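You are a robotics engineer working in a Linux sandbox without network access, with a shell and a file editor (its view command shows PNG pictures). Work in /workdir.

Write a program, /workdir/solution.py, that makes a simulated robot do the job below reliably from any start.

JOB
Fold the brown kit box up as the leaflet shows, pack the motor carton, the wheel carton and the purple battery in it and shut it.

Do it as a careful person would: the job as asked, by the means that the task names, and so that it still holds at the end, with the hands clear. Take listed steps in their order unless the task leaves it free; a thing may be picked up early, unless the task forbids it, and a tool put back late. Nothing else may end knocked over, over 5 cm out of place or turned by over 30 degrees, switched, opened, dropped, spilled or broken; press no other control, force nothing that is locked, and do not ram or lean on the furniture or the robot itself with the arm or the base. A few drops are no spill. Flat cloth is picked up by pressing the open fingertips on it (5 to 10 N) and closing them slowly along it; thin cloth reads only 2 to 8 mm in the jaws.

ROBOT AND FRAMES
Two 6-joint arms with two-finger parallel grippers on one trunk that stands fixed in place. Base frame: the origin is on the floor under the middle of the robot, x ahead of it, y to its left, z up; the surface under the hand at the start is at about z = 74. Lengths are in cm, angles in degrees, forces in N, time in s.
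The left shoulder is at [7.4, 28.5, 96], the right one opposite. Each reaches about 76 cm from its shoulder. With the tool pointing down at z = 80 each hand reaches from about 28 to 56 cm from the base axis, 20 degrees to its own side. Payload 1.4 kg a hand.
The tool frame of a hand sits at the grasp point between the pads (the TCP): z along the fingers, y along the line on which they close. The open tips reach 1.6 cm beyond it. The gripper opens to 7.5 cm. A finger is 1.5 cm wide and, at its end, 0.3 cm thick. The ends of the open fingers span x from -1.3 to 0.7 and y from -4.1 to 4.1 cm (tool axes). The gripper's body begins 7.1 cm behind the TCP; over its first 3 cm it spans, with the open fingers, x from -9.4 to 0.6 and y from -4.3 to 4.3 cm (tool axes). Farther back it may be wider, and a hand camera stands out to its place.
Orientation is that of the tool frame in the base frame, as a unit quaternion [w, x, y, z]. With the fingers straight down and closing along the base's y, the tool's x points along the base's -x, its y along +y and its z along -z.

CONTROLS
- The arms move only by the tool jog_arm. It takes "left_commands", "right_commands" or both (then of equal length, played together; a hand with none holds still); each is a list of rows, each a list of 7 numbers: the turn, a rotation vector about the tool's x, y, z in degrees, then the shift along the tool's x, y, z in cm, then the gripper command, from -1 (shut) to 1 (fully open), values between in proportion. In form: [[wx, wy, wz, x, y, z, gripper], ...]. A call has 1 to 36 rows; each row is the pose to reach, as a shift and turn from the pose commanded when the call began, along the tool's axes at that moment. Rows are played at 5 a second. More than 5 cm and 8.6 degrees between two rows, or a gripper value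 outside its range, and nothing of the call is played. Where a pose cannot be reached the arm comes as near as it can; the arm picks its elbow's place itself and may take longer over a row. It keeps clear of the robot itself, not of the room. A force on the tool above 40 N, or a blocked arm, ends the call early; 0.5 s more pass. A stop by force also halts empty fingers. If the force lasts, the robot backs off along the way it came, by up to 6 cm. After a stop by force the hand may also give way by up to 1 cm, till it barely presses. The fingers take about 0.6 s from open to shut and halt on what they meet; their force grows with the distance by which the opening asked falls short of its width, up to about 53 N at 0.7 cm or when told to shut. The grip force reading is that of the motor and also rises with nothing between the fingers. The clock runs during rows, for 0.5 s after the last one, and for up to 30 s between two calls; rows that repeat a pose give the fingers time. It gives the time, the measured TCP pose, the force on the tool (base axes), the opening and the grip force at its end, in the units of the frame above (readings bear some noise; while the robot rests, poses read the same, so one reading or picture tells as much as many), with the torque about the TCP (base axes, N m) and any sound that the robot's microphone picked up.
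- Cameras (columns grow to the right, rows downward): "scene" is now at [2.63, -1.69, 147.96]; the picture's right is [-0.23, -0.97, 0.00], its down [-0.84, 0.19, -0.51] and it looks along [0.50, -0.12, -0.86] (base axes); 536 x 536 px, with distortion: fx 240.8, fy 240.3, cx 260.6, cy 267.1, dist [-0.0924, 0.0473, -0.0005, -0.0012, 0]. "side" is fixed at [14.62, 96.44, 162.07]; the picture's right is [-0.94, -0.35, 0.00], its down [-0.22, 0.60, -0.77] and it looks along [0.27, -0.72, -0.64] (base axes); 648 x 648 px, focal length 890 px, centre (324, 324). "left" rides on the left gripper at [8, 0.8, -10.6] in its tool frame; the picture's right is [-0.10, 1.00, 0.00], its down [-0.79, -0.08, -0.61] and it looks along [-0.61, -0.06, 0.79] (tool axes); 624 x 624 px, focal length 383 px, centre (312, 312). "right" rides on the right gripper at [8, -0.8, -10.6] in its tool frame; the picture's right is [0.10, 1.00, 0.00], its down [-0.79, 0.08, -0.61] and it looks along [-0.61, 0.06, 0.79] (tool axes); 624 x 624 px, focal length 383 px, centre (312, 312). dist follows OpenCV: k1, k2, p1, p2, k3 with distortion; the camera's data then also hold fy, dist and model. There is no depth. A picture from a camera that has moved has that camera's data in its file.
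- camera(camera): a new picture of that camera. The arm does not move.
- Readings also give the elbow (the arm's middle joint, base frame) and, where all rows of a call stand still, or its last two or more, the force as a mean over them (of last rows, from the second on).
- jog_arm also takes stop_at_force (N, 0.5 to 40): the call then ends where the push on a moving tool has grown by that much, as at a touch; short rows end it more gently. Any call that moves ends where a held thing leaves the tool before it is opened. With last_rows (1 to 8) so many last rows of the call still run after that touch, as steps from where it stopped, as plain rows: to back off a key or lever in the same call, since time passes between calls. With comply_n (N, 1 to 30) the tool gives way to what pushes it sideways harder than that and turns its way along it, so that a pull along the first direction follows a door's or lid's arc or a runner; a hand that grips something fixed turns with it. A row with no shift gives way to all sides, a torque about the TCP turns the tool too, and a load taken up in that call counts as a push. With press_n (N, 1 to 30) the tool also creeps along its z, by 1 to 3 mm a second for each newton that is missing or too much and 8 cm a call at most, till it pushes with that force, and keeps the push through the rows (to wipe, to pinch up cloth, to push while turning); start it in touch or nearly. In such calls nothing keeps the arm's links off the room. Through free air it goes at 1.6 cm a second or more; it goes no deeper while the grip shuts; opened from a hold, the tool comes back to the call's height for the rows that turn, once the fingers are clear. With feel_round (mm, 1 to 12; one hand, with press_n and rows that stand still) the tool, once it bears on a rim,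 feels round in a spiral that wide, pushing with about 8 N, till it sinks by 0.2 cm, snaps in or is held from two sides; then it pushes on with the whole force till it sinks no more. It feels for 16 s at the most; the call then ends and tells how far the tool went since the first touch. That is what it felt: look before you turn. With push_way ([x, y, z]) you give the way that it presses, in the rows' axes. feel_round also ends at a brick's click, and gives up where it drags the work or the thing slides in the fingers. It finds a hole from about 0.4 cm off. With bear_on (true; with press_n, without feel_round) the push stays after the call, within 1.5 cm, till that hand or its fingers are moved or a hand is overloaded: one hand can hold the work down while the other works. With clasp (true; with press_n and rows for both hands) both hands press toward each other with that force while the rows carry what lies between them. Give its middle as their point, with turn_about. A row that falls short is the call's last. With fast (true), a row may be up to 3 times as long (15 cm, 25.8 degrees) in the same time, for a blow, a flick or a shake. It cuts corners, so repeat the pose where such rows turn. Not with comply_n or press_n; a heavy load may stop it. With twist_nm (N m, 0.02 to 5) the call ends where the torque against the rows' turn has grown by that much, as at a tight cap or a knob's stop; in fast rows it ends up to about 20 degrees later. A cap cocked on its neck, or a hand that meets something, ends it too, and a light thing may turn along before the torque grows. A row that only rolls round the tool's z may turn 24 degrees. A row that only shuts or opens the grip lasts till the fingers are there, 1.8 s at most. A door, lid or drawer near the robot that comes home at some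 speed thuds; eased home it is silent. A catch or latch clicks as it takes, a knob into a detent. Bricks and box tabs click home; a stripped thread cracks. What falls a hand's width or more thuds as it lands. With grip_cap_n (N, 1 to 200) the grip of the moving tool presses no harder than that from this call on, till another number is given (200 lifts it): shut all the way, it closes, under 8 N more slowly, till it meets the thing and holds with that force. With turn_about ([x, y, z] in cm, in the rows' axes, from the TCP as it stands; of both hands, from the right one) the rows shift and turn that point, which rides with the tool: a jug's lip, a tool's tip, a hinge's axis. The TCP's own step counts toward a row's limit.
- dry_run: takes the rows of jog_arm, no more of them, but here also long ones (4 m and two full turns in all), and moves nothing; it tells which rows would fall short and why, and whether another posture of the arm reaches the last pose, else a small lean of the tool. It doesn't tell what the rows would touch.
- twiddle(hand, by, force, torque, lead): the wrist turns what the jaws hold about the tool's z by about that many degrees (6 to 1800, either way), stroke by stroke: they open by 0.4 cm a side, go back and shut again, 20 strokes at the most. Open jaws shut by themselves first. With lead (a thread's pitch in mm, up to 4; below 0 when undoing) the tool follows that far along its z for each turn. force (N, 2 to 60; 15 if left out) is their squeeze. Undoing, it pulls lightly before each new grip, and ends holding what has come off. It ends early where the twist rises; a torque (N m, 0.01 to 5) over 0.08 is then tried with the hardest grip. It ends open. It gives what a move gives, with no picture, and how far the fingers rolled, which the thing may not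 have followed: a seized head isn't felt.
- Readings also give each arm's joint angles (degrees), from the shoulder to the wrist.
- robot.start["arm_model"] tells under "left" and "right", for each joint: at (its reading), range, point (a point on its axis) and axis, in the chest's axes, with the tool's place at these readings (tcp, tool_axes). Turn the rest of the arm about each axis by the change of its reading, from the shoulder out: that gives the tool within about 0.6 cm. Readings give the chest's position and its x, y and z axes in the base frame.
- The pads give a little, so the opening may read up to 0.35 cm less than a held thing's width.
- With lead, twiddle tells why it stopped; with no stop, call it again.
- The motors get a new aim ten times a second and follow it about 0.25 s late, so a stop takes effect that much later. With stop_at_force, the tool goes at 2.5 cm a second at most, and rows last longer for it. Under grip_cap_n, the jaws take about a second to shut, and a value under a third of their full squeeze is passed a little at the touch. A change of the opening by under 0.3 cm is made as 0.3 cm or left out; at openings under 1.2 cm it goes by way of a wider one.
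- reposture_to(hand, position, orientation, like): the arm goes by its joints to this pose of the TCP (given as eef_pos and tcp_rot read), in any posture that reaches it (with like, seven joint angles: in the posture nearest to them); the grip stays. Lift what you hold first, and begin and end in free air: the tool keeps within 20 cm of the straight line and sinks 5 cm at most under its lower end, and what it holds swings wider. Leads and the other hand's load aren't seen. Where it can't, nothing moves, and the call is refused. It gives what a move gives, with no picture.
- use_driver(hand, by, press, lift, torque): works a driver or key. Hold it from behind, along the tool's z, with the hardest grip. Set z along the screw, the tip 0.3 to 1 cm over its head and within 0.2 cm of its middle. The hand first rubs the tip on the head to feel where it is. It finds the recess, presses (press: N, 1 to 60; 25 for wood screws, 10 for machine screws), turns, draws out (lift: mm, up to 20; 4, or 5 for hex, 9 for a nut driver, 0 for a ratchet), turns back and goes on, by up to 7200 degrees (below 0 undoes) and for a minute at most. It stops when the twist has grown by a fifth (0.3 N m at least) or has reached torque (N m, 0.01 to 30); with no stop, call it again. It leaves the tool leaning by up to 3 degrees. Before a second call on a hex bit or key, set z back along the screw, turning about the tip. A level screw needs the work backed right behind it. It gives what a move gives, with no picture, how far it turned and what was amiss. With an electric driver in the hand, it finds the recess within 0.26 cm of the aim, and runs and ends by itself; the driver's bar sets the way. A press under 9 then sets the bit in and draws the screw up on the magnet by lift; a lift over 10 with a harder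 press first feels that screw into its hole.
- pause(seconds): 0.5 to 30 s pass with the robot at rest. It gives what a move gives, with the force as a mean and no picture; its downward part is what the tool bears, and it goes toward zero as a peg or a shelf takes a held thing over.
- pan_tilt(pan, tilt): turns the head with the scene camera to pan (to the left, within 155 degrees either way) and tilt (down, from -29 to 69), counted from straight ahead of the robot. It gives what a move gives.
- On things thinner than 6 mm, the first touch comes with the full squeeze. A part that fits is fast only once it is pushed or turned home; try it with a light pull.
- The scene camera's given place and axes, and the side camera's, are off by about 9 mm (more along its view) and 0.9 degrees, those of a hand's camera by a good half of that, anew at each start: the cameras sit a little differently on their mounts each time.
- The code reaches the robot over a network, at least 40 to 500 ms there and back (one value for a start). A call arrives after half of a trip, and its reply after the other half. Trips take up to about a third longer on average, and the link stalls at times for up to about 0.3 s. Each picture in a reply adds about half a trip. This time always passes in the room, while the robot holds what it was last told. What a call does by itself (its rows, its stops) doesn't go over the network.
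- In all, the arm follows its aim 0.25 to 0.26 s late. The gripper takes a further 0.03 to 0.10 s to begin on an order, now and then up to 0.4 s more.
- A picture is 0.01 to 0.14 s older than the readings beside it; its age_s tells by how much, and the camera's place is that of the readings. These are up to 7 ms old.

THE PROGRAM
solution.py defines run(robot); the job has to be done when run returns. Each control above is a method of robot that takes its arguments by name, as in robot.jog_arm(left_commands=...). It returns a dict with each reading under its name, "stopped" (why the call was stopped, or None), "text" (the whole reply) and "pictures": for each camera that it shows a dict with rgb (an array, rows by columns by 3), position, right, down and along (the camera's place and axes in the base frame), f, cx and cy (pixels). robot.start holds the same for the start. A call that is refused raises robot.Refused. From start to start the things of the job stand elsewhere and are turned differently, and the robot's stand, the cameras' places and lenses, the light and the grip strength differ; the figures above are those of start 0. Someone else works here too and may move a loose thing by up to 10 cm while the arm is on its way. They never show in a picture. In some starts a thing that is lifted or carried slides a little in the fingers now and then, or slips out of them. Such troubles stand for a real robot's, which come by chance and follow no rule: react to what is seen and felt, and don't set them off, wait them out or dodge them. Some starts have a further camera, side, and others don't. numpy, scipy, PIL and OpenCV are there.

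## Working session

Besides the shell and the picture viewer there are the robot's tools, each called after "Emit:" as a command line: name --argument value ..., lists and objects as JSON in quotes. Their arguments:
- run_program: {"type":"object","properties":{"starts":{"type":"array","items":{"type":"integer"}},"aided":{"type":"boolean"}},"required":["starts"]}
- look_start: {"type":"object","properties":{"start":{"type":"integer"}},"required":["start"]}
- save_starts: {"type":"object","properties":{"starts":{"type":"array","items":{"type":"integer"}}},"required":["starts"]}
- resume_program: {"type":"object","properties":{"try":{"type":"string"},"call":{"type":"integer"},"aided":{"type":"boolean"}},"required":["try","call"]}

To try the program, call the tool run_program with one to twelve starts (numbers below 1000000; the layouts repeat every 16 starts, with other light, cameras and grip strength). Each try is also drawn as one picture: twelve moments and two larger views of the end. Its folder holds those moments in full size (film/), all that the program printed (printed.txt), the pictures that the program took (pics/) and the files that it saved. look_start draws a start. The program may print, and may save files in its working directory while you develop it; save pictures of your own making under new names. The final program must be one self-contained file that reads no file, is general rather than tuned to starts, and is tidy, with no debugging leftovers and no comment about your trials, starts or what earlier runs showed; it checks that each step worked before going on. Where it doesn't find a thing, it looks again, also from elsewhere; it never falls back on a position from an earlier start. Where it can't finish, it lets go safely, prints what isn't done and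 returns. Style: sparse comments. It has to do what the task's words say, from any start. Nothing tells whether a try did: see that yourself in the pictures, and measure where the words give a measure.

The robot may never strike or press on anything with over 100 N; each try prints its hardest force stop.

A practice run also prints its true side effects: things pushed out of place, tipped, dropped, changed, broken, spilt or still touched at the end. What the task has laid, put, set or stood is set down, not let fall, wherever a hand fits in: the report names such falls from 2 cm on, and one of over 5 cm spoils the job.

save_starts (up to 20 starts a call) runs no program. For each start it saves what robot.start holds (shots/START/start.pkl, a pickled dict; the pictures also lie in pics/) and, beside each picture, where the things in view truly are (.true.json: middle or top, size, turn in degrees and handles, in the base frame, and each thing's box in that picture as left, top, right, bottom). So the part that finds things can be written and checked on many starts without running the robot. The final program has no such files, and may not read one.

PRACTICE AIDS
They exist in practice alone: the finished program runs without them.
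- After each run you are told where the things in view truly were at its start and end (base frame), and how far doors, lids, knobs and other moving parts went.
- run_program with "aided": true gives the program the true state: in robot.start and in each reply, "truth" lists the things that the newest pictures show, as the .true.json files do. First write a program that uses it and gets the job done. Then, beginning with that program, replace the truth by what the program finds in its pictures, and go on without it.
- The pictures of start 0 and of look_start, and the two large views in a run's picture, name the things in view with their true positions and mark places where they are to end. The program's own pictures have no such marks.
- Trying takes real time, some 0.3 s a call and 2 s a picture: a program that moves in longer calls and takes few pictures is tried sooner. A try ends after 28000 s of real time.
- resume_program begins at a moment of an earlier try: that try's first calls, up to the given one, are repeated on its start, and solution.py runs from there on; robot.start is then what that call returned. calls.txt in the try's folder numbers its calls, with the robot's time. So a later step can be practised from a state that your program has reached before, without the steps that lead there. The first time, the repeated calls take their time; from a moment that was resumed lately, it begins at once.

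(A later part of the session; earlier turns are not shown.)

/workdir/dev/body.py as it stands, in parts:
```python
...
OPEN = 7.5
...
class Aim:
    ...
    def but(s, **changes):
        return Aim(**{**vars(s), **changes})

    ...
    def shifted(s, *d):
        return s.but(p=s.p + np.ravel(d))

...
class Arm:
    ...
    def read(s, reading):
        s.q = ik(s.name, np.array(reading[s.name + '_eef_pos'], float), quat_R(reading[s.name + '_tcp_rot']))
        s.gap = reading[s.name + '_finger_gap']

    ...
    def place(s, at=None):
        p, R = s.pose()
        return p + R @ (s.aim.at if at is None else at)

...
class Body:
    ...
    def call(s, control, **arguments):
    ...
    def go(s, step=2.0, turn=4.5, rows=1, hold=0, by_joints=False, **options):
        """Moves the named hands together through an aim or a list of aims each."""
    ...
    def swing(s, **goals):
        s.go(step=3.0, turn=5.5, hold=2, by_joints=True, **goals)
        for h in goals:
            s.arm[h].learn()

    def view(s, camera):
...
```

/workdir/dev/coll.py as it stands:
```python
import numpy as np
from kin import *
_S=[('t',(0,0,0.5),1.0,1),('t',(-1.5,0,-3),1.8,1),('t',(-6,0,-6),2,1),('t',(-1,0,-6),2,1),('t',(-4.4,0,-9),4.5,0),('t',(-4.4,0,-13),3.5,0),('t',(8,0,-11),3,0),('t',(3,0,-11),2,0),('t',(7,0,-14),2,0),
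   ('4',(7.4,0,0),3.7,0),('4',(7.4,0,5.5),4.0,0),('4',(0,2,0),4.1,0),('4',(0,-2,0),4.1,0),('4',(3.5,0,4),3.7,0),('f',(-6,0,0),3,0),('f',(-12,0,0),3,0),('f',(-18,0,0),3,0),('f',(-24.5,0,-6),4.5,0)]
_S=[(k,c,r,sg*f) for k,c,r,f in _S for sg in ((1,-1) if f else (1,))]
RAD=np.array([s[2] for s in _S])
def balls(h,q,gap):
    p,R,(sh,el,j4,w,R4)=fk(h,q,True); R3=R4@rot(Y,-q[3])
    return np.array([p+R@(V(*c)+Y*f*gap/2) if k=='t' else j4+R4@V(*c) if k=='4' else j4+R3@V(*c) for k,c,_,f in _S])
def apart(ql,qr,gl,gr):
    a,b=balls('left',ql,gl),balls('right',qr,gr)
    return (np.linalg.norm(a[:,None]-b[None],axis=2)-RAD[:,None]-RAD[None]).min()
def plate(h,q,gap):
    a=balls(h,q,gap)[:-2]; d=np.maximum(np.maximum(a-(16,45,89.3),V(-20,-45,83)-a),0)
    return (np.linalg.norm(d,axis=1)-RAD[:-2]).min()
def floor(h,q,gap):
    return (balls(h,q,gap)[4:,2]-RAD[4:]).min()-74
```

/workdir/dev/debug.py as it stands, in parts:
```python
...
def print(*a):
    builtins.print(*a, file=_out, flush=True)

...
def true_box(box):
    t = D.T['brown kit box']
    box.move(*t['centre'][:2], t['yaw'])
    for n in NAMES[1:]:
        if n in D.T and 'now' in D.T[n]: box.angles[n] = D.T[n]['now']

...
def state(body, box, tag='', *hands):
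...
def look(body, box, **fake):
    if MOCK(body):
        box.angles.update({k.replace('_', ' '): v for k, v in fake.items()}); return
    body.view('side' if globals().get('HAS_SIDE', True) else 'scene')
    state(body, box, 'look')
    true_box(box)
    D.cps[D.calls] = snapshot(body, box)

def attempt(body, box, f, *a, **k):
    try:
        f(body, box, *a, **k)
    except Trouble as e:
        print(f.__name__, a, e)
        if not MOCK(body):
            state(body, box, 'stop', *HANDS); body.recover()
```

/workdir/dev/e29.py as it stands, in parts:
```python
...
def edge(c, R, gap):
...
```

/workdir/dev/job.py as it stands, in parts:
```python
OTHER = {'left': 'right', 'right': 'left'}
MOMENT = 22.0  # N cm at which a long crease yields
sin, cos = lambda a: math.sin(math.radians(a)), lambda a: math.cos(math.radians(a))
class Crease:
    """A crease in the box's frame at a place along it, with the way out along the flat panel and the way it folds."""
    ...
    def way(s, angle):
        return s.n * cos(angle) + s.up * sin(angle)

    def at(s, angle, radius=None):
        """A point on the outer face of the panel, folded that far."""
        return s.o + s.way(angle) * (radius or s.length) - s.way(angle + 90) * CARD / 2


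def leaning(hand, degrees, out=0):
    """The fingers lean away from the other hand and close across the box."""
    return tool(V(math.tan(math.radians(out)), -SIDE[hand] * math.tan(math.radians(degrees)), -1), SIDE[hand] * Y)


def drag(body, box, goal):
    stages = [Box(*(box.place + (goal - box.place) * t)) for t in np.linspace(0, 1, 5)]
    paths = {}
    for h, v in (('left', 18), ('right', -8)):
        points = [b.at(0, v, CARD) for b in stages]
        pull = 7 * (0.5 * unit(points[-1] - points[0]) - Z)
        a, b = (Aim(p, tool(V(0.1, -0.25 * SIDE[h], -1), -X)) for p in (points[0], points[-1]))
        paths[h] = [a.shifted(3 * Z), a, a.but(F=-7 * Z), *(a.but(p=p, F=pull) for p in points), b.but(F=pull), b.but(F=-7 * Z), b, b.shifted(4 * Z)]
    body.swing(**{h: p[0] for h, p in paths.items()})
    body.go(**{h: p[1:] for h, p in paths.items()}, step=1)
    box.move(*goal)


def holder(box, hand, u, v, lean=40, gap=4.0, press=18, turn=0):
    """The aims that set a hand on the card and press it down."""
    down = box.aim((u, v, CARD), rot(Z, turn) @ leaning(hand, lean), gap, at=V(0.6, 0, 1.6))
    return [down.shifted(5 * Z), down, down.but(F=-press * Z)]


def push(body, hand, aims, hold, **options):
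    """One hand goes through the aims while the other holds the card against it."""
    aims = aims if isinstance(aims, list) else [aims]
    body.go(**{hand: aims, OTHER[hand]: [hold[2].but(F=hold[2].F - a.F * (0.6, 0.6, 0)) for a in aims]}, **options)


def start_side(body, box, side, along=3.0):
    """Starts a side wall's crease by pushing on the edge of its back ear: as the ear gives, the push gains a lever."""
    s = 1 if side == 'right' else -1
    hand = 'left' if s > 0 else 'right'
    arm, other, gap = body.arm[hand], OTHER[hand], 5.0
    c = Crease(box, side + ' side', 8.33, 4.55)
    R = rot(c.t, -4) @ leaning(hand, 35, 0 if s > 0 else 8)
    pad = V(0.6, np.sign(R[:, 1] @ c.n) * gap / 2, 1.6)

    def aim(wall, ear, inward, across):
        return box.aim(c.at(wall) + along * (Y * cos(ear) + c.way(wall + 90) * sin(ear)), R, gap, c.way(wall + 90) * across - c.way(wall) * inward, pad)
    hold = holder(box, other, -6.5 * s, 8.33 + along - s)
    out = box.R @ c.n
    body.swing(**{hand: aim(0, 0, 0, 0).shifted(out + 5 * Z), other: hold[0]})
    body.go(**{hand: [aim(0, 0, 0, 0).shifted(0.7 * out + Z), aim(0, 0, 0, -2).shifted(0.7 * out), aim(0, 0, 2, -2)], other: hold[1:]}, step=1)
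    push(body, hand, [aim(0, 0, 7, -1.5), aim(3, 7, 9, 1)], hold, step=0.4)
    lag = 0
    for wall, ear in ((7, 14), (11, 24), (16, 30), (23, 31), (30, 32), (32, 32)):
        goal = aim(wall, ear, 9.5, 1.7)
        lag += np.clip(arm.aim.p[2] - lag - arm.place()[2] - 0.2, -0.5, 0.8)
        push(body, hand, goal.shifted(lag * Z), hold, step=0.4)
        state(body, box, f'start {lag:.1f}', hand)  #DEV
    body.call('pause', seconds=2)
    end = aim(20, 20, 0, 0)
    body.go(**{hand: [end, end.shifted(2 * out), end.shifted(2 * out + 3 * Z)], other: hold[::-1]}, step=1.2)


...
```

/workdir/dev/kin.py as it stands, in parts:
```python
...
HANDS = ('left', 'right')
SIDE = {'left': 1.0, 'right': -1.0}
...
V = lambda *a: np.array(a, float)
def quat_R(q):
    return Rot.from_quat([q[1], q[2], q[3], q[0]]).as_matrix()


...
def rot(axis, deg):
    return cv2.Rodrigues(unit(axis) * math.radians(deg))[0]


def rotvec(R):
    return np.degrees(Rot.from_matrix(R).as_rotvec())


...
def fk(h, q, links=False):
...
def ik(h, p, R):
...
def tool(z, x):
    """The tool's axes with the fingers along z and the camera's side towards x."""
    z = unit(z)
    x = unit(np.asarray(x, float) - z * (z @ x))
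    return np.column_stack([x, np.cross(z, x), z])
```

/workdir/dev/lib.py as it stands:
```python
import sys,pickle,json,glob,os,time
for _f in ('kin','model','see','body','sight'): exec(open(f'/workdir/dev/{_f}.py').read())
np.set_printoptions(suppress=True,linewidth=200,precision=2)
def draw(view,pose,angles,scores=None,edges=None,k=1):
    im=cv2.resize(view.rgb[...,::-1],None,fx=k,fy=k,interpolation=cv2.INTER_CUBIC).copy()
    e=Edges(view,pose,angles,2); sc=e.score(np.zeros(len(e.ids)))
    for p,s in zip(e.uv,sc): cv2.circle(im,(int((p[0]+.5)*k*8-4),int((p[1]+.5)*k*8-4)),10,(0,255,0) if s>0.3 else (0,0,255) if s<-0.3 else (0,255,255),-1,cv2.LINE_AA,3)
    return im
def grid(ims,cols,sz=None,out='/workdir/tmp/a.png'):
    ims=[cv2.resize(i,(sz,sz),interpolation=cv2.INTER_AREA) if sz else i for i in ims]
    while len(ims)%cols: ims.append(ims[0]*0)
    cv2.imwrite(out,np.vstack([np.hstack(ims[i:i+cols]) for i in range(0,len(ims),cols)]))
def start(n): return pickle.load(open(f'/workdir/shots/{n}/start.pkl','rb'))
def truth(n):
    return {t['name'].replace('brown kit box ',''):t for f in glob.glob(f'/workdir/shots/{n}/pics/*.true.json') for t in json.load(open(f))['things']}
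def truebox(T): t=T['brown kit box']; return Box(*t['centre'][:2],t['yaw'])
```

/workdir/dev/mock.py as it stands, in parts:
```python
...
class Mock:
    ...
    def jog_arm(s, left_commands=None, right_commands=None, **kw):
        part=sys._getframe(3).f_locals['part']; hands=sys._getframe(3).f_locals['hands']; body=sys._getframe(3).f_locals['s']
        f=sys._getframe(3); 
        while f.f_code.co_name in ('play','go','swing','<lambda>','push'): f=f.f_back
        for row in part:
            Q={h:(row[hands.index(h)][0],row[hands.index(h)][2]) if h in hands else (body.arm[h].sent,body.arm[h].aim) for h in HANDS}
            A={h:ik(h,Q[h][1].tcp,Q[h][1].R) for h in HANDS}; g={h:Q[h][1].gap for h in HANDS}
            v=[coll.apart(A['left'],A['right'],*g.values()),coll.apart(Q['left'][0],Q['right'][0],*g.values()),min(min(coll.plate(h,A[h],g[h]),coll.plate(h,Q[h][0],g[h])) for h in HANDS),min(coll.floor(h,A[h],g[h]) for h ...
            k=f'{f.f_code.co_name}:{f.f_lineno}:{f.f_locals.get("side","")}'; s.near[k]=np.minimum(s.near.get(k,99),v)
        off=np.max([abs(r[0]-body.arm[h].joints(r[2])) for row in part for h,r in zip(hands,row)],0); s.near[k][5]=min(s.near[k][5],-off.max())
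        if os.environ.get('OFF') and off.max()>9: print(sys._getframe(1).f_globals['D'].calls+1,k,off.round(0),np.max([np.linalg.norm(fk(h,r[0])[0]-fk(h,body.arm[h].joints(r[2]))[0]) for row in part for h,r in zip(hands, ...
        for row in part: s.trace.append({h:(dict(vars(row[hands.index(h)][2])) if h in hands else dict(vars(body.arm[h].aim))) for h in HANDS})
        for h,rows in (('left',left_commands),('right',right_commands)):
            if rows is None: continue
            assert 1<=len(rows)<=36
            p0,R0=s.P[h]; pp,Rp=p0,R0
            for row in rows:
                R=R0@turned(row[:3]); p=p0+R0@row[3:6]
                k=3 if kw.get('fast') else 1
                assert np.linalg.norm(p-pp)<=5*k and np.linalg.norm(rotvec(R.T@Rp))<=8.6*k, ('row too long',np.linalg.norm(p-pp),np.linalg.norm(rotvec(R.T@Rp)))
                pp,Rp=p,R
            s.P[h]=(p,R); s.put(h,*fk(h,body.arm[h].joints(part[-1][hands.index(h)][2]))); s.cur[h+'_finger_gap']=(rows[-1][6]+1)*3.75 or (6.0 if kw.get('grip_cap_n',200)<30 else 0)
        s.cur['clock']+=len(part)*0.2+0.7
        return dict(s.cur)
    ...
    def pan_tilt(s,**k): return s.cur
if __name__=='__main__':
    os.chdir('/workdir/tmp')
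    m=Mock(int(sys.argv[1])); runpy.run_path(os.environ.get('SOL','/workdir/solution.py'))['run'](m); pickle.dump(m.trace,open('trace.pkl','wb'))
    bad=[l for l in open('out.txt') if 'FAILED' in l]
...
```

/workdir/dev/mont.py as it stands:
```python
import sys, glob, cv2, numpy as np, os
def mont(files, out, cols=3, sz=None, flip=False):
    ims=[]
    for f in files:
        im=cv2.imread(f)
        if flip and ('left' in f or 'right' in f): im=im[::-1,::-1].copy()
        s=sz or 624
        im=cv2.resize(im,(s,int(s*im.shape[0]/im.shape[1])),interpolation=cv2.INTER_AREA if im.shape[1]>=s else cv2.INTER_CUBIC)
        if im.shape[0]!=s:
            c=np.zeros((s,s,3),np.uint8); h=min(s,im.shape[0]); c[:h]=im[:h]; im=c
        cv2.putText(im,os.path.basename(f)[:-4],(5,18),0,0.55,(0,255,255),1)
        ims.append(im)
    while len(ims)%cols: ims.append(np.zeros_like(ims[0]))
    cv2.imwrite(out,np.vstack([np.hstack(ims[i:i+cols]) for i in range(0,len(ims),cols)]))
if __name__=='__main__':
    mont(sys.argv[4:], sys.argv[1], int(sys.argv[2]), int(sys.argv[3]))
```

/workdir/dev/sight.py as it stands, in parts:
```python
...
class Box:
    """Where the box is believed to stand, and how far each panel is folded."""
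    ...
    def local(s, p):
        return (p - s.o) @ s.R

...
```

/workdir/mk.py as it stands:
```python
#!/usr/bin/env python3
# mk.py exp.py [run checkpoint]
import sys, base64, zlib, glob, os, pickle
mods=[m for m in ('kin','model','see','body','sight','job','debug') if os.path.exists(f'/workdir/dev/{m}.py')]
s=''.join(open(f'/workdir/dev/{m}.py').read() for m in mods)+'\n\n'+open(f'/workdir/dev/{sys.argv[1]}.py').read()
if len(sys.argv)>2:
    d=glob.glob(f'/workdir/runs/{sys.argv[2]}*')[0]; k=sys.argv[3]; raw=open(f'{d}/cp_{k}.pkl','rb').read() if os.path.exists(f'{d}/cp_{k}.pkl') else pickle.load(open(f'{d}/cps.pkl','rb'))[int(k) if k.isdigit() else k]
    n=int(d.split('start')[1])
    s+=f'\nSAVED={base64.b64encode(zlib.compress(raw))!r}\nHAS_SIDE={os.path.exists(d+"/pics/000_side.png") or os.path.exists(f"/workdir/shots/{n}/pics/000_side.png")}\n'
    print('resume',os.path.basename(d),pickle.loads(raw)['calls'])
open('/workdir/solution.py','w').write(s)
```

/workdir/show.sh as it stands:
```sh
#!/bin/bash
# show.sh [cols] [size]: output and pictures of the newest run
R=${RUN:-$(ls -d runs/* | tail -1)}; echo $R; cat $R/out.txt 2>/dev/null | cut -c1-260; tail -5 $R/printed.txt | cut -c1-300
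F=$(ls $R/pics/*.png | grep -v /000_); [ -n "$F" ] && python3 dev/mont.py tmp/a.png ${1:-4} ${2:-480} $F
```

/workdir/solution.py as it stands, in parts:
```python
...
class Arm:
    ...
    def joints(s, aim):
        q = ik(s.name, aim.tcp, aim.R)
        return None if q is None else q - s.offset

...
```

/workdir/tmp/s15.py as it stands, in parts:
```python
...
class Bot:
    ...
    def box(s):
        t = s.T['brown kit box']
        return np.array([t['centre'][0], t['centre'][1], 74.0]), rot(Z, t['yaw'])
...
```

Emit:
resume_program --try "049_start11" --call 34 --aided true

```text
start 11: the program ran to its end; ended at 187 s after 46 calls; force stops 0; side effects: none; picture: runs/061_start11/film.png
truly, at the start (base frame, cm): brown kit box middle [38.7, 5.2, 74.1], turned 9.0 degrees; motor carton middle [48.6, -21.8, 75.9], turned -85.0 degrees; brown kit box inside top [38.7, 5.4, 74.3], turned 9.0 degrees; wheel carton middle [41.2, -22.2, 75.6], turned -85.0 degrees; purple battery middle [33.7, -22.6, 75.2], turned -90.0 degrees; blue parts tray middle [41.2, -22.2, 74.6], turned -87.0 degrees; brown kit box inner wall middle [41.3, -11.1, 74.1], turned to 0.0 degrees (shut 90.0, open 0.0); brown kit box left side middle [27.3, 3.4, 74.1], turned to 0.0 degrees (shut 90.0, open 0.0); brown kit box left front ear middle [29.0, -7.7, 74.1], turned to -0.0 degrees (shut 90.0, open 0.0); brown kit box wall top middle [40.9, -8.4, 74.1], turned to -0.0 degrees (shut 90.0, open 0.0); brown kit box front wall middle [40.4, -5.7, 74.1], turned to -0.0 degrees (shut 90.0, open 0.0); brown kit box left back ear middle [25.6, 14.3, 74.1], turned to 0.0 degrees (shut 90.0, open 0.0); brown kit box back wall middle [37.0, 16.2, 74.1], turned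 to -0.0 degrees (shut 90.0, open 0.0); brown kit box right front ear middle [51.9, -4.1, 74.1], turned to -0.0 degrees (shut 90.0, open 0.0); brown kit box left lid wing middle [24.9, 25.3, 74.1], turned to 0.0 degrees (shut 90.0, open 0.0); brown kit box right side middle [50.1, 7.0, 74.1], turned to 0.0 degrees (shut 90.0, open 0.0)
truly, at the end (base frame, cm): brown kit box middle [38.9, 9.9, 74.1], turned 5.0 degrees; motor carton middle [48.6, -21.8, 75.9], turned -85.0 degrees; brown kit box inside top [38.9, 10.1, 74.3], turned 5.0 degrees; brown kit box right side middle [49.4, 10.8, 76.1], turned to 54.8 degrees (shut 90.0, open 0.0); brown kit box left side middle [27.4, 9.0, 74.2], turned to 0.0 degrees (shut 90.0, open 0.0); brown kit box right back ear middle [47.9, 21.6, 76.6], turned to 16.6 degrees (shut 90.0, open 0.0); brown kit box back wall middle [38.0, 21.0, 74.2], turned to 0.1 degrees (shut 90.0, open 0.0); brown kit box left front ear middle [28.3, -2.2, 74.2], turned to 0.0 degrees (shut 90.0, open 0.0); brown kit box right front ear middle [50.3, -0.4, 76.1], turned to 0.1 degrees (shut 90.0, open 0.0); brown kit box front wall middle [39.8, -1.1, 74.2], turned to 0.3 degrees (shut 90.0, open 0.0); brown kit box left back ear middle [26.5, 19.7, 75.3], turned to 25.2 degrees (shut 90.0, open 0.0); brown kit box wall top middle [40.1, -3.8, 74.2], turned to 0.0 degrees (shut 90.0, open 0.0); brown kit box inner wall middle [40.3, -6.5, 74.2], turned to 0.0 degrees (shut 90.0, open 0.0); brown kit box lid middle [37.2, 31.5, 74.2], turned to -0.2 degrees (shut 90.0, open 0.0); brown kit box right lid wing middle [47.7, 32.7, 74.2], turned to 0.4 degrees (shut 90.0, open 0.0); box leaflet middle [69.7, 18.1, 87.3], turned -85.0 degrees
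truly, parts that move: brown kit box inner wall turns from 90 (shut) to 0 (open) degrees: 0 at the start, 0 to 0 on the way, 0 at the end; brown kit box left side turns from 90 (shut) to 0 (open) degrees: 0 at the start, 0 to 13.1 on the way, 0 at the end; brown kit box left front ear turns from 90 (shut) to 0 (open) degrees: -0 at the start, -0 to -0 on the way, 0 at the end; brown kit box wall top turns from 90 (shut) to 0 (open) degrees: -0 at the start, -0 to -0 on the way, 0 at the end; brown kit box front wall turns from 90 (shut) to 0 (open) degrees: -0 at the start, -0 to 0.3 on the way, 0.3 at the end; brown kit box left back ear turns from 90 (shut) to 0 (open) degrees: 0 at the start, 0 to 51.7 on the way, 25.2 at the end; brown kit box back wall turns from 90 (shut) to 0 (open) degrees: -0 at the start, -0.1 to 1 on the way, 0.1 at the end; brown kit box right front ear turns from 90 (shut) to 0 (open) degrees: -0 at the start, -0 to 0.1 on the way, 0.1 at the end
```

```bash
cd /workdir; ./show.sh 4 400
```

```text
runs/061_start11
[38 111s] start 0.5: box 0.0 0.0 0.1 y0 t0 | RBE 15 RS 7 | l 12.8,11.3,1.2 e -0.8,0.1,-0.6 F -9,-0,0 g 5.1/4
[39 112s] start 0.4: box 0.0 0.0 0.1 y0 t0 | RBE 24 RS 11 | l 12.5,11.2,1.9 e -0.9,0.1,-0.5 F -9,-1,-1 g 5.1/5
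[40 113s] start 0.3: box 0.0 0.0 0.1 y0 t0 | RBE 29 RS 13 | l 12.4,11.1,2.4 e -0.7,0.2,-0.6 F -10,-1,-1 g 5.1/4
[41 114s] start 0.4: box 0.0 0.0 0.1 y0 t0 | RBE 35 RS 16 | l 12.2,11.0,2.8 e -0.6,0.1,-0.8 F -10,-0,-2 g 5.1/5
[42 115s] start 0.6: box 0.0 0.0 0.2 y0 t0 | RBE 37 RS 25 | l 11.7,10.9,3.4 e -0.7,0.1,-0.9 F -9,-0,-3 g 5.1/4
[43 116s] start 0.7: box 0.0 0.0 0.3 y0 t1 | RBE 37 LBE 1 BW 1 RS 28 | l 11.5,11.0,3.6 e -0.7,0.1,-0.9 F -9,-0,-3 g 5.1/4
[46 122s] look: box 0.0 0.1 0.1 y0 t0 | RBE 17 LBE 1 RS 13
[50 130s] start -0.0: box 0.0 0.0 0.2 y0 t0 | LBE 2 RBE 17 RS 13 | r -13.0,10.8,0.6 e 0.6,-0.4,-0.7 F 8,-0,2 g 5.1/4
[51 132s] start 0.5: box 0.0 0.0 0.2 y0 t0 | LBE 13 RBE 17 LS 6 RS 13 | r -12.9,10.8,1.5 e 0.5,-0.3,-1.1 F 8,-2,4 g 5.1/4
[52 133s] start 0.9: box 0.1 -0.0 0.2 y0 t0 | LBE 27 RBE 17 LS 10 RS 13 | r -12.8,10.5,2.2 e 0.4,-0.4,-1.4 F 8,-2,4 g 5.1/4
[53 134s] start 1.2: box 0.1 -0.1 0.2 y0 t0 | LBE 35 RBE 17 LS 11 RS 13 | r -12.7,10.3,2.6 e 0.1,-0.6,-1.8 F 8,-3,4 g 5.1/4
[54 136s] start 1.6: box 0.4 -0.2 0.2 y1 t0 | LBE 42 RBE 17 LS 12 RS 12 | r -12.6,9.8,2.8 e -0.2,-1.1,-2.4 F 8,-3,5 g 5.1/4
[55 137s] start 2.2: box 0.4 -0.2 0.2 y1 t0 | LBE 50 RBE 17 LS 13 RS 12 | r -12.5,9.4,3.1 e -0.2,-1.5,-2.9 F 8,-3,5 g 5.1/4
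[58 143s] look: box 0.5 -0.3 0.2 y2 t0 | LBE 25 RBE 17 RS 12
[61 151s] sweep: box 0.0 0.0 0.1 y0 t0 | RS 17 RBE 17 LBE 25 | l 12.9,2.7,0.2 e -0.8,0.2,-0.4 F -7,-0,1 g 6.1/4
[62 152s] sweep: box 0.0 0.0 0.1 y0 t0 | RS 27 RBE 17 LBE 25 | l 12.8,2.8,1.1 e -0.5,0.3,-0.4 F -6,-0,2 g 4.7/3
[63 154s] sweep: box 0.0 0.0 0.1 y0 t0 | RS 49 RBE 17 LBE 25 | l 11.8,2.8,2.6 e 0.1,0.3,-0.5 F -5,-0,2 g 2.8/3
[64 155s] sweep: box 0.0 0.0 0.1 y0 t0 | RS 79 RBE 17 LBE 25 | l 9.6,2.8,3.7 e 0.3,0.3,0.1 F -5,-1,-0 g 2.5/2
[65 156s] sweep: box 0.0 0.0 0.1 y0 t0 | RS 97 RBE 17 LBE 25 | l 8.1,2.8,3.6 e 0.1,0.3,0.1 F -6,-1,-3 g 2.5/3
[66 157s] sweep: box 0.0 0.0 0.1 y0 t0 | RS 97 RBE 17 LBE 25 | l 8.2,2.7,3.0 e 1.4,0.2,0.3 F -6,-1,-5 g 2.5/3
[67 161s] held: box 0.0 0.0 0.1 y0 t0 | RS 97 RBE 17 LBE 25 | l 8.2,2.7,3.0 e 1.4,0.2,0.2 F -6,-0,-4 g 2.5/3
[69 165s] look: box -0.8 0.1 0.2 y-1 t0 | RS 55 RBE 17 LBE 25
[72 172s] sweep: box 0.0 0.0 0.1 y0 t0 | RS 55 RBE 17 LBE 25 | r -13.4,-2.9,0.4 e 0.5,-0.4,-0.3 F 7,1,0 g 6.1/3
[73 174s] sweep: box 0.0 0.0 0.2 y0 t0 | LS 9 RS 55 RBE 17 LBE 25 | r -13.3,-2.9,1.2 e 0.4,-0.4,-0.5 F 7,-0,4 g 6.1/4
[74 175s] sweep: box 0.1 -0.1 0.1 y1 t0 | RS 55 RBE 17 LBE 25 | r -8.5,-1.8,5.6 e 3.2,0.7,1.9 F -0,0,1 g 2.8/0
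[75 177s] sweep: box 0.1 -0.1 0.1 y1 t0 | RS 55 RBE 17 LBE 25 | r -6.5,-2.1,5.3 e 2.8,0.4,1.6 F 0,0,-1 g 2.4/0
[76 178s] sweep: box 0.1 -0.1 0.1 y1 t0 | RS 55 RBE 17 LBE 25 | r -5.2,-2.8,4.5 e 2.9,-0.3,1.0 F 1,-0,-1 g 2.4/0
[77 179s] sweep: box 0.1 -0.1 0.1 y1 t0 | RS 55 RBE 17 LBE 25 | r -5.4,-3.4,2.6 e 1.4,-0.9,-0.2 F 2,0,-4 g 2.4/0
[78 183s] held: box 0.1 -0.1 0.1 y1 t0 | RS 55 RBE 17 LBE 25 | r -5.4,-3.4,2.5 e 1.4,-0.9,-0.2 F 1,0,-3 g 2.4/0
[80 187s] look: box 0.1 -0.1 0.1 y1 t0 | RS 55 RBE 17 LBE 25
```

```bash
cd /workdir; python3 - <<'E'
s=open('dev/job.py').read()
a=s.index('def start_side')
s=s[:a]+'''def start_side(body, box, side, along=3.2):
    """Starts a side wall's crease by pushing on the edge of an ear: as the ear gives, the push gains a lever."""
    hand = WORKER[side]
    s, arm, other, gap = SIDE[hand], body.arm[hand], OTHER[hand], 5.0
    c = Crease(box, side + ' side', 8.3 * s, 4.55)
    R = rot(c.t, -4) @ leaning(hand, 32, 0 if s > 0 else 5)
    pad = V(0.6, np.sign(R[:, 1] @ c.n) * gap / 2, 1.6)

    def aim(wall, ear, inward, across):
        return box.aim(c.at(wall) + along * (s * Y * cos(ear) + c.way(wall + 90) * sin(ear)), R, gap, c.way(wall + 90) * across - c.way(wall) * inward, pad)
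    hold = holder(box, other, -6.5 * s, (7.3 + along) * s)
    out = box.R @ c.n
    body.swing(**{hand: aim(0, 0, 0, 0).shifted(out + 5 * Z), other: hold[0]})
    body.go(**{hand: [aim(0, 0, 0, 0).shifted(0.7 * out + Z), aim(0, 0, 0, -2).shifted(0.7 * out), aim(0, 0, 2, -2)], other: hold[1:]}, step=1)
    push(body, hand, [aim(0, 0, 7, -1.5), aim(3, 7, 9, 1)], hold, step=0.4)
    lag = 0
    for wall, ear in ((7, 14), (11, 24), (16, 32), (23, 35), (30, 36), (33, 36)):
        goal = aim(wall, ear, 9.5, 1.7)
        lag += np.clip(arm.aim.p[2] - lag - arm.place()[2] - 0.2, -0.5, 0.8)
        push(body, hand, goal.shifted(lag * Z), hold, step=0.4)
        state(body, box, f'start {lag:.1f}', hand)  #DEV
    body.call('pause', seconds=2)
    end = aim(20, 20, 0, 0)
    body.go(**{hand: [end, end.shifted(2 * out), end.shifted(2 * out + 3 * Z)], other: hold[::-1]}, step=1.2)


def raise_side(body, box, side):
    """Sweeps a started side wall upright with a pad against its edge."""
    hand, name = WORKER[side], side + ' side'
    s, other = SIDE[hand], OTHER[hand]
    c = Crease(box, name, 2.5 * s, 4.8)
    first = box.angles[name]
    depth = min(c.at(first)[2], 1.3)

    def aim(a):
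        gap = np.interp(a, (20, 45, 70), (6, 3.2, 2.4))
        R = rot(c.t, -4) @ leaning(hand, 32, 0 if s > 0 else np.interp(a, (20, 60), (8, 16)))
        slope = min(np.interp(a - first, (0, 12), (-5, 14)), 90 - a)
        force = c.way(180 - slope) * min(MOMENT / 4.8 / sin(min(a + 10, 90)), 8)
        return box.aim(c.at(a) - Z * np.interp(a, (40, 90), (depth, 1.3)), R, gap, force, V(0.6, np.sign(R[:, 1] @ c.n) * gap / 2, 1.6))
    hold = holder(box, other, -5 * s, -1.5 * s)
    out = box.R @ c.n
    begin = aim(first).but(F=-2 * Z * (first < 14))
    body.swing(**{hand: begin.shifted(out + 5 * Z).but(F=np.zeros(3)), other: hold[0]})
    body.go(**{hand: [begin.shifted(0.7 * out + Z).but(F=np.zeros(3)), begin.shifted(0.7 * out), begin], other: hold[1:]}, step=1)
    push(body, hand, [aim(a) for a in np.r_[np.arange(first, 45, 4), 50:101:10]], hold, step=0.7, hold=6)
    state(body, box, 'sweep', hand)  #DEV
    back = [aim(a).but(F=np.zeros(3)) for a in (75, 50)]
    body.go(**{hand: back + [back[-1].shifted(5 * Z)], other: [hold[2]] + hold[1::-1]}, step=1.2)


def overfold_side(body, box, side, top=142):
    """Takes the wall across the crease of its bent ear, which keeps the ear flat, and folds it well past upright."""
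    hand, name = WORKER[side], side + ' side'
    c = Crease(box, name, 7.9 * SIDE[hand], 4.8)
    R = leaning(hand, 22)

    def aim(a, gap=0.0, press=0, aside=0.0):
        return box.aim(c.o + c.way(a) * 2.0 + c.n * aside, rot(c.t, a - 90) @ R, gap, -press * Z, V(0.6, 0, 1.6))
    out = 4.8 * cos(box.angles[name])
    around = aim(90, min(abs(out) + 3, OPEN), aside=out / 2 - 0.2)
    body.swing(**{hand: around.shifted(6 * Z)})
    body.go(**{hand: around}, step=1)
    body.go(**{hand: aim(90, press=2)}, rows=8, hold=3)
    state(body, box, 'pinched', hand)  #DEV
    body.go(**{hand: [aim(a, press=6) for a in np.linspace(95, top, 6)]}, hold=15)
    state(body, box, 'over', hand)  #DEV
    body.go(**{hand: [aim(a, press=3) for a in (120, 100, 80)] + [aim(80), aim(80, 3.0), aim(80, 3.0).shifted(box.R @ c.way(80) * 6)]}, rows=2)
'''
s=s.replace("MOMENT =","WORKER = {'left': 'right', 'right': 'left'}  # the hand that folds each side wall\nMOMENT =")
s=s.replace("def push(body, hand, aims, hold, **options):","def push(body, hand, aims, held, **options):").replace("[hold[2].but(F=hold[2].F - a.F * (0.6, 0.6, 0)) for a in aims]","[held[2].but(F=held[2].F - a.F * (0.6, 0.6, 0)) for a in aims]")
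s=s.replace('''def drag(''','''def home(body, box, *hands):
    """Takes the hands up to where their cameras overlook the box."""
    body.swing(**{h: box.aim((-4, 17 * SIDE[h] + 2, 20), tool(V(0.1, 0, -1), V(-0.4, SIDE[h], 0)), OPEN) for h in hands or HANDS})


def drag(''')
open('dev/job.py','w').write(s)
E
cat > dev/e36.py <<'E'
def exp(body, box):
    true_box(box)
    for side in ('left', 'right'):
        attempt(body, box, start_side, side); look(body, box, **{side + '_side': 13})
    for side in ('right', 'left'):
        attempt(body, box, raise_side, side); look(body, box, **{side + '_side': 55})
    for side in ('right', 'left'):
        home(body, box)
        attempt(body, box, overfold_side, side); look(body, box, **{side + '_side': 75})
    home(body, box); body.view('left'); body.view('right')
E
./mk.py e36 049 34; python3 dev/mock.py 11; python3 -c "
exec(open('dev/lib.py').read()); exec(open('dev/job.py').read())
b=Box(39,10,0); c=Crease(b,'right side',0,4.8); print(rot(c.t,30)@c.n, c.way(30))"
```

```text
resume 049_start11 34
mock ok 105
  near start_side:757:left arms/sent/plate/table/joint/bend [  9.4   1.5   6.2   2.2  36.3 -13.1]
  near start_side:762:left arms/sent/plate/table/joint/bend [  7.5   1.9   6.3   2.2  36.9 -13.5]
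  near start_side:757:right arms/sent/plate/table/joint/bend [  9.6   5.1   7.2   2.2  35.2 -13.6]
  near start_side:762:right arms/sent/plate/table/joint/bend [  7.6   3.1   8.2   2.2  35.3 -14.5]
  near raise_side:788:left arms/sent/plate/table/joint/bend [  8.    1.7   4.3   2.2  50.1 -10.2]
[0.87 0.   0.5 ] [0.87 0.   0.5 ]
```

Emit:
resume_program --try "049_start11" --call 34 --aided true

```text
start 11: the program ran to its end; ended at 204 s after 47 calls; force stops 0; side effects: none; picture: runs/062_start11/film.png
truly, at the start (base frame, cm): brown kit box middle [38.7, 5.2, 74.1], turned 9.0 degrees; motor carton middle [48.6, -21.8, 75.9], turned -85.0 degrees; brown kit box inside top [38.7, 5.4, 74.3], turned 9.0 degrees; wheel carton middle [41.2, -22.2, 75.6], turned -85.0 degrees; purple battery middle [33.7, -22.6, 75.2], turned -90.0 degrees; blue parts tray middle [41.2, -22.2, 74.6], turned -87.0 degrees; brown kit box inner wall middle [41.3, -11.1, 74.1], turned to 0.0 degrees (shut 90.0, open 0.0); brown kit box left side middle [27.3, 3.4, 74.1], turned to 0.0 degrees (shut 90.0, open 0.0); brown kit box left front ear middle [29.0, -7.7, 74.1], turned to -0.0 degrees (shut 90.0, open 0.0); brown kit box wall top middle [40.9, -8.4, 74.1], turned to -0.0 degrees (shut 90.0, open 0.0); brown kit box front wall middle [40.4, -5.7, 74.1], turned to -0.0 degrees (shut 90.0, open 0.0); brown kit box left back ear middle [25.6, 14.3, 74.1], turned to 0.0 degrees (shut 90.0, open 0.0); brown kit box back wall middle [37.0, 16.2, 74.1], turned to -0.0 degrees (shut 90.0, open 0.0); brown kit box right front ear middle [51.9, -4.1, 74.1], turned to -0.0 degrees (shut 90.0, open 0.0); brown kit box left lid wing middle [24.9, 25.3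, 74.1], turned to 0.0 degrees (shut 90.0, open 0.0); brown kit box right side middle [50.1, 7.0, 74.1], turned to 0.0 degrees (shut 90.0, open 0.0)
truly, at the end (base frame, cm): brown kit box middle [41.2, 9.5, 74.1], turned 4.0 degrees; motor carton middle [48.6, -21.8, 75.9], turned -85.0 degrees; brown kit box inside top [41.2, 9.7, 74.3], turned 4.0 degrees; wheel carton middle [41.2, -22.2, 75.6], turned -85.0 degrees; purple battery middle [33.7, -22.6, 75.2], turned -90.0 degrees; brown kit box wall top middle [42.1, -4.2, 74.2], turned to 0.1 degrees (shut 90.0, open 0.0); brown kit box lid middle [39.7, 31.1, 74.1], turned to -0.0 degrees (shut 90.0, open 0.0); brown kit box inner wall middle [42.3, -6.9, 74.2], turned to 0.0 degrees (shut 90.0, open 0.0); brown kit box front wall middle [41.9, -1.5, 74.2], turned to 0.0 degrees (shut 90.0, open 0.0); brown kit box left lid wing middle [29.2, 30.7, 74.2], turned to 0.3 degrees (shut 90.0, open 0.0); brown kit box left front ear middle [30.4, -2.4, 74.2], turned to 1.0 degrees (shut 90.0, open 0.0); brown kit box back wall middle [40.4, 20.6, 74.1], turned to -0.0 degrees (shut 90.0, open 0.0); brown kit box right front ear middle [51.5, -1.0, 76.5], turned to -1.0 degrees (shut 90.0, open 0.0); brown kit box left back ear middle [28.9, 19.8, 74.2], turned to 1.1 degrees (shut 90.0, open 0.0); brown kit box right back ear middle [50.1, 21.2, 76.5], turned to -2.3 degrees (shut 90.0, open 0.0); brown kit box lid flap middle [39.0, 41.2, 74.2], turned to 0.4 degrees (shut 90.0, open 0.0)
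truly, parts that move: brown kit box inner wall turns from 90 (shut) to 0 (open) degrees: 0 at the start, 0 to 0 on the way, 0 at the end; brown kit box left side turns from 90 (shut) to 0 (open) degrees: 0 at the start, 0 to 0.2 on the way, 0.2 at the end; brown kit box left front ear turns from 90 (shut) to 0 (open) degrees: -0 at the start, -0 to 1 on the way, 1 at the end; brown kit box wall top turns from 90 (shut) to 0 (open) degrees: -0 at the start, -0 to 0.1 on the way, 0.1 at the end; brown kit box front wall turns from 90 (shut) to 0 (open) degrees: -0 at the start, -0.1 to 0.2 on the way, 0 at the end; brown kit box left back ear turns from 90 (shut) to 0 (open) degrees: 0 at the start, 0 to 2.4 on the way, 1.1 at the end; brown kit box back wall turns from 90 (shut) to 0 (open) degrees: -0 at the start, -0.1 to 2.5 on the way, -0 at the end; brown kit box right front ear turns from 90 (shut) to 0 (open) degrees: -0 at the start, -12.5 to 0.1 on the way, -1 at the end
```

```bash
cd /workdir; ./show.sh 4 400
```

```text
runs/062_start11
   !! 37 stopped in row 5 (left hand): the arm was blocked (hand on something outside); the commanded pose is now the measured one
start_side ('left',) stopped in row 5 (left hand): the arm was blocked (hand on something outside); the commanded pose is now the measured one
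[37 110s] stop: box 0.0 0.0 0.2 y0 t0 |  | l 6.2,-10.8,0.6 e 0.0,0.0,0.0 F -0,-0,-0 g 4.0/0 | r -11.4,-11.3,0.9 e 0.0,0.0,0.0 F 0,0,-1 g 5.0/1
[41 113s] look: box 0.1 -0.0 0.2 y0 t0 | 
[45 123s] start 0.6: box 0.0 0.0 0.1 y0 t0 | RBE 16 RS 8 | l 12.7,11.6,1.3 e -0.8,0.2,-0.6 F -9,-0,1 g 5.1/4
[46 124s] start 0.4: box 0.0 0.0 0.1 y0 t0 | RBE 22 RS 11 | l 12.5,11.5,1.9 e -0.9,0.3,-0.6 F -9,-1,0 g 5.1/5
[47 126s] start 0.4: box 0.0 0.0 0.1 y0 t0 | RBE 30 RS 14 | l 12.3,11.3,2.6 e -0.8,0.3,-0.7 F -9,-1,-0 g 5.1/4
[48 127s] start 0.5: box 0.0 0.0 0.2 y0 t0 | RBE 34 RS 18 | l 12.1,11.2,3.0 e -0.6,0.3,-1.0 F -9,-1,-1 g 5.1/5
[49 128s] start 0.8: box 0.0 0.0 0.3 y0 t1 | RBE 36 LBE 1 BW 1 RS 27 | l 11.5,11.2,3.7 e -0.8,0.3,-1.0 F -9,-1,-2 g 5.1/4
[50 129s] start 0.8: box 0.0 0.0 0.4 y0 t2 | RBE 37 LBE 2 BW 2 RS 34 | l 11.0,11.2,4.0 e -1.0,0.3,-0.9 F -8,-1,-3 g 5.1/4
[53 135s] look: box 0.0 0.1 0.1 y0 t0 | RBE 18 LBE 1 RS 18
[56 146s] sweep: box 0.0 0.0 0.1 y0 t0 | RS 90 RBE 18 LBE 1 | l 8.6,2.6,3.4 e 0.2,0.1,-0.2 F -5,-1,-2 g 2.4/2
[58 150s] look: box -0.1 0.0 0.1 y0 t0 | RS 46 RBE 18 LBE 1
[61 162s] sweep: box 0.2 -0.1 0.1 y0 t0 | RS 46 RBE 18 LBE 1 | r -5.9,-2.2,4.7 e 2.6,0.3,1.1 F 2,1,-3 g 2.4/0
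[63 166s] look: box 0.2 -0.1 0.1 y0 t0 | RS 46 RBE 18 LBE 1
[67 176s] pinched: box -0.7 -0.1 0.2 y0 t0 | RBE 14 RS 84 LBE 1 | l 8.5,8.0,3.2 e -0.7,0.1,1.0 F 2,-2,-10 g 0.3/20
[68 183s] over: box 1.6 -0.5 0.2 y0 t0 | RBE -13 RS 142 LBE 1 RFE -12 | l 7.6,7.5,1.8 e 0.0,-0.4,0.5 F 3,-0,-9 g 0.2/53
[70 188s] look: box 1.9 -0.8 0.1 y1 t0 | RBE -2 RS 80 RFE -1 LFE 1
[74 198s] pinched: box 0.0 0.0 0.1 y0 t0 | LFE 1 RFE -1 LBE 1 RS 80 | r -9.7,-8.2,1.6 e -0.6,-0.3,-0.5 F 1,-0,1 g 0.0/40
overfold_side ('left',) the right hand cannot reach [34.   1.1 75.6]
[74 198s] stop: box 0.0 0.0 0.1 y0 t0 | LFE 1 RFE -1 LBE 1 RS 80 | l -4.1,19.0,20.1 e -0.1,0.0,0.1 F -0,-0,1 g 7.5/0 | r -9.7,-8.2,1.6 e -0.6,-0.3,-0.5 F 1,-0,1 g 0.0/40
[78 201s] look: box 0.0 0.0 0.1 y0 t0 | LFE 1 RFE -1 RS 80 LBE 1 RBE -2
```

```bash
cd /workdir; cat > dev/calls.py <<'E'
# calls.py run first last : readings of a run in the box frame
import sys; exec(open('/workdir/dev/lib.py').read())
d=glob.glob(f'/workdir/runs/{sys.argv[1]}*')[0]
log,pics=pickle.load(open(d+'/log.pkl','rb')); cps=pickle.load(open(d+'/cps.pkl','rb'))
S=pickle.loads(cps[min((k for k in cps if isinstance(k,int)),key=lambda k:abs(k-int(sys.argv[2])))]); box=Box(*S['box']['place'])
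for n,c,r in log:
    if int(sys.argv[2])<=n<=int(sys.argv[3]) and 'left_eef_pos' in r:
        out=[]
        for h in HANDS:
            a=S['arms'][h]; q=ik(h,np.array(r[h+'_eef_pos']),quat_R(r[h+'_tcp_rot'])); p,R=fk(h,q+a['offset']); g=r[h+'_finger_gap']
            out+=[h[0],box.local(p+R@V(.6,g/2,1.6)).round(1),box.local(p+R@V(.6,-g/2,1.6)).round(1),(np.array(r[h+'_force'])@box.R).round(0)]
        print(n,c[:5],*out,r['stopped'] or '')
E
python3 dev/calls.py 062 35 45
```

```text
35 jog_a l [  8.5 -10.5   5.3] [  4.5 -10.5   5.3] [-5.  3.  2.] r [-15.1 -11.6   4.7] [-10.1 -11.6   5.5] [-0.  0.  3.] 
36 jog_a l [  7.9 -10.   -0.3] [  4.  -10.   -0.2] [-3.  2. 20.] r [-14.8 -12.    0. ] [ -9.8 -12.    0.6] [-8. -5. 10.] 
37 jog_a l [  8.2 -10.4   0.2] [  4.2 -10.4   0.2] [1. 1. 4.] r [-13.8 -11.8   0.2] [ -8.9 -11.8   0.9] [-1. -0. -1.] stopped in row 5 (left hand): the arm was blocked (hand on something outside); the commanded pose is now the measured one
38 jog_a l [ 8.9 -6.7  3.9] [ 3.4 -6.8  3.9] [ 5. -4. -0.] r [-14.2 -14.6   5.3] [ -7.8 -14.8   6.5] [ 3.  3. -1.] 
39 repos l [ 9.1 -4.7  7.8] [ 3.6 -4.8  7.9] [ 1.  0. -1.] r [-14.6 -15.    5.2] [ -8.2 -15.1   6.3] [ 1.  2. -2.] 
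40 repos l [ 8.8 -4.6  7.9] [ 3.3 -4.7  8. ] [ 1. -1. -1.] r [-14.1 -16.5  10.1] [ -7.7 -16.7  11.3] [-1.  1. -2.] 
42 jog_a l [14.9 11.7  5.1] [ 9.9 11.7  5.5] [-8.  1.  1.] r [-8.5 10.6  5.5] [-4.5 10.6  5.5] [-5. -6.  1.] 
43 jog_a l [13.8 11.8 -0.2] [ 8.8 11.8  0.2] [ 8. -0.  2.] r [-9.2 10.2 -0.3] [-5.2 10.2 -0.3] [-1. -1. 21.] 
44 jog_a l [13.  11.7 -0.1] [ 8.  11.7  0.4] [ 9. -0. -4.] r [-8.8 10.  -0.2] [-4.8 10.  -0.3] [-9. -4. 21.] 
45 jog_a l [12.9 11.6  1.3] [ 7.8 11.6  1.9] [11. -1. -3.] r [-8.7 10.  -0.2] [-4.8 10.  -0.3] [-7. -3. 22.] 
```

```bash
cd /workdir; ls runs/062_start11 | head -20; cat tmp/blk.py | head -40; sed -n '36,38p' runs/062_start11/calls.txt | cut -c1-400; grep -l "was blocked" runs/*/out.txt | tr '\n' ' '
```

```text
calls.txt
cps.pkl
film
film.png
log.pkl
out.txt
pics
printed.txt
solution.py
exec(open('/workdir/dev/lib.py').read())
rows=[]
for d in sorted(glob.glob('/workdir/runs/0[3-9]*')):
    if not os.path.exists(d+'/cps.pkl'): continue
    for k,raw in pickle.load(open(d+'/cps.pkl','rb')).items():
        S=pickle.loads(raw)
        for h,a in S['arms'].items():
            e=a['sent']-a['q']; p,R=fk(h,a['sent']); p2,R2=fk(h,a['q'])
            rows.append((d[-11:-8],k,h[0],*e,np.linalg.norm(p-p2),np.linalg.norm(rotvec(R@R2.T))))
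for j in range(8):
    r=sorted(rows,key=lambda r:r[3+j]); print(j,[(x[0],x[1],x[2],round(x[3+j],1)) for x in r[:2]+r[-3:]])
for x in rows:
    if x[0] in('051','057','058') and x[2]=='r' and x[1] in (47,50,51,52,53): print(x[:3],np.array(x[3:]).round(1))
print()
for x in rows:
    if (x[0] in('051','057') and x[2]=='l' and x[1] in (47,50,51,52,53)) or (x[0] in ('037','038') and x[1] in (35,36) and x[2]=='l') or (x[0]=='049' and x[1]==41 and x[2]=='l'): print(x[:3],np.array(x[3:]).round(1))
36 107.8 s jog_arm
37 109.9 s jog_arm
38 111.7 s jog_arm
runs/018_start6/out.txt runs/022_start3/out.txt runs/037_start11/out.txt runs/038_start11/out.txt runs/049_start11/out.txt runs/051_start11/out.txt runs/052_start11/out.txt runs/054_start11/out.txt runs/058_start11/out.txt runs/060_start11/out.txt runs/062_start11/out.txt 
```

```bash
cd /workdir; grep -h "!!.*was blocked" runs/0[3-9]*/out.txt | cut -c1-60; cat > tmp/blk2.py <<'E'
import sys; sys.path.insert(0,'/workdir/dev'); sys.argv=['x','11']+sys.argv[1:]
import mock, runpy, os
from kin import *
np.set_printoptions(suppress=True,linewidth=200,precision=1)
os.chdir('/workdir/tmp')
run,call=sys.argv[2],int(sys.argv[3]); sys.argv=sys.argv[:2]
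old=mock.Mock.jog_arm
class M(mock.Mock): pass
import types
src=open('/workdir/dev/mock.py').read().replace("        for row in part: s.trace","        HOOK(sys._getframe(1).f_globals['D'].calls+1,part,hands,body)\n        for row in part: s.trace").replace("if __name__=='__main__':","if 0:")
def HOOK(n,part,hands,body):
    for i,row in enumerate(part):
        if n==call or (i==len(part)-1 and 0):
            o=[]
            for h,r in zip(hands,row):
                q=body.arm[h].joints(r[2]); a,b=fk(h,r[0]),fk(h,q)
                o+=[h[0],r[0]-q,a[0]-b[0],round(np.linalg.norm(a[0]-b[0]),1),round(np.linalg.norm(rotvec(a[1]@b[1].T)),1)]
            print(n,i+1,*o)
g=dict(HOOK=HOOK); exec(src,g)
import glob
runpy.run_path(glob.glob(f'/workdir/runs/{run}*')[0]+'/solution.py')['run'](g['Mock'](11))
E
echo 062; python3 tmp/blk2.py 062 37; echo pass; python3 tmp/blk2.py 062 48 | tail -1;  python3 tmp/blk2.py 061 41 | tail -1; python3 tmp/blk2.py 061 53 | tail -1; echo 060; python3 tmp/blk2.py 060 63;  echo 058; python3 tmp/blk2.py 058 50
```

```text
   !! 36 stopped in row 2 (left hand): the arm was blocked (
   !! 37 stopped in row 1 (left hand): the arm was blocked (
   !! 42 stopped in row 4 (left hand): the arm was blocked (
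   !! 48 stopped in row 2 (right hand): the arm was blocked 
   !! 72 stopped in row 4 (left hand): the arm was blocked (
   !! 38 stopped in row 5 (left hand): the arm was blocked (
   !! 50 stopped in row 2 (right hand): the arm was blocked 
   !! 63 stopped in row 3 (left hand): the arm was blocked (
   !! 37 stopped in row 5 (left hand): the arm was blocked (
062
37 1 l [ 0.36  7.35  4.46  8.44  4.6  -0.29] [-7.75  5.75 -8.17] 12.6 20.6 r [-0.84  1.21 -1.49 -2.15  2.51 -1.79] [2.15 0.38 0.29] 2.2 4.3
37 2 l [ 0.68  7.53  4.79 10.07  3.67  0.12] [-8.92  5.87 -8.27] 13.5 22.7 r [-1.17  0.99 -1.9  -3.88  3.82 -2.28] [3.32 0.76 0.97] 3.5 7.1
37 3 l [ 1.    7.72  5.12 11.7   2.75  0.52] [-10.09   5.99  -8.33] 14.4 24.9 r [-1.49  0.77 -2.31 -5.6   5.13 -2.76] [4.48 1.11 1.69] 4.9 10.0
37 4 l [ 1.14  7.8   5.27 12.41  2.34  0.69] [-10.6    6.05  -8.34] 14.8 25.9 r [-1.68 -1.68 -2.69 -7.06  5.78 -3.02] [5.73 1.97 3.91] 7.2 14.0
37 5 l [ 1.28  7.88  5.41 13.12  1.94  0.87] [-11.1    6.11  -8.35] 15.2 26.9 r [-1.88 -2.01 -3.08 -8.52  6.43 -3.28] [6.54 2.35 4.76] 8.4 16.4
pass
48 5 l [ 0.58  0.34  2.27 13.57 -0.49  2.69] [-7.4  -0.   -0.03] 7.4 17.6 r [-1.8   7.74  3.85  6.24  8.08 -0.91] [ -0.73  -8.83 -10.07] 13.4 19.7
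41 2 l [ 0.75  1.08  3.43 14.23 -0.94  3.41] [-8.57 -0.19 -0.64] 8.6 20.8 r [-1.87  7.7   3.81  6.05  8.29 -2.27] [-0.47 -8.77 -9.99] 13.3 19.2
53 2 l [0.16 6.62 4.68 7.54 7.1  0.87] [-9.28  1.95 -5.25] 10.8 20.6 r [-3.34 -0.23 -1.21 -2.92  8.17 -3.42] [ 6.06 -0.91  1.89] 6.4 11.4
060
63 1 l [ 1.13  7.08  5.35 13.02  4.47  2.66] [-11.73   3.77  -6.52] 13.9 27.3 r [-3.53  0.76 -2.58 -7.61 10.79 -4.35] [7.63 0.51 2.69] 8.1 16.4
63 2 l [ 1.15  7.11  5.41 13.28  4.39  2.71] [-11.9    3.77  -6.5 ] 14.1 27.7 r [-3.62  0.73 -2.64 -7.86 11.1  -4.45] [7.84 0.52 2.82] 8.4 16.9
63 3 l [ 1.18  7.14  5.46 13.55  4.31  2.77] [-12.07   3.78  -6.49] 14.2 28.0 r [-3.71  0.7  -2.69 -8.11 11.4  -4.55] [8.05 0.52 2.95] 8.6 17.4
058
50 1 l [0.18 6.54 4.74 8.03 7.08 0.97] [-9.53  1.94 -5.01] 10.9 21.1 r [-3.56 -1.65 -2.08 -5.35  8.49 -3.49] [7.12 0.66 4.28] 8.3 14.2
50 2 l [0.18 6.54 4.74 8.03 7.08 0.97] [-9.53  1.94 -5.  ] 10.9 21.1 r [-3.56 -1.56 -2.04 -5.26  8.51 -3.5 ] [7.09 0.58 4.14] 8.2 14.1
50 3 l [0.18 6.54 4.74 8.04 7.08 0.97] [-9.53  1.94 -5.  ] 10.9 21.1 r [-3.56 -1.47 -1.99 -5.17  8.53 -3.5 ] [7.06 0.49 4.  ] 8.1 14.0
```

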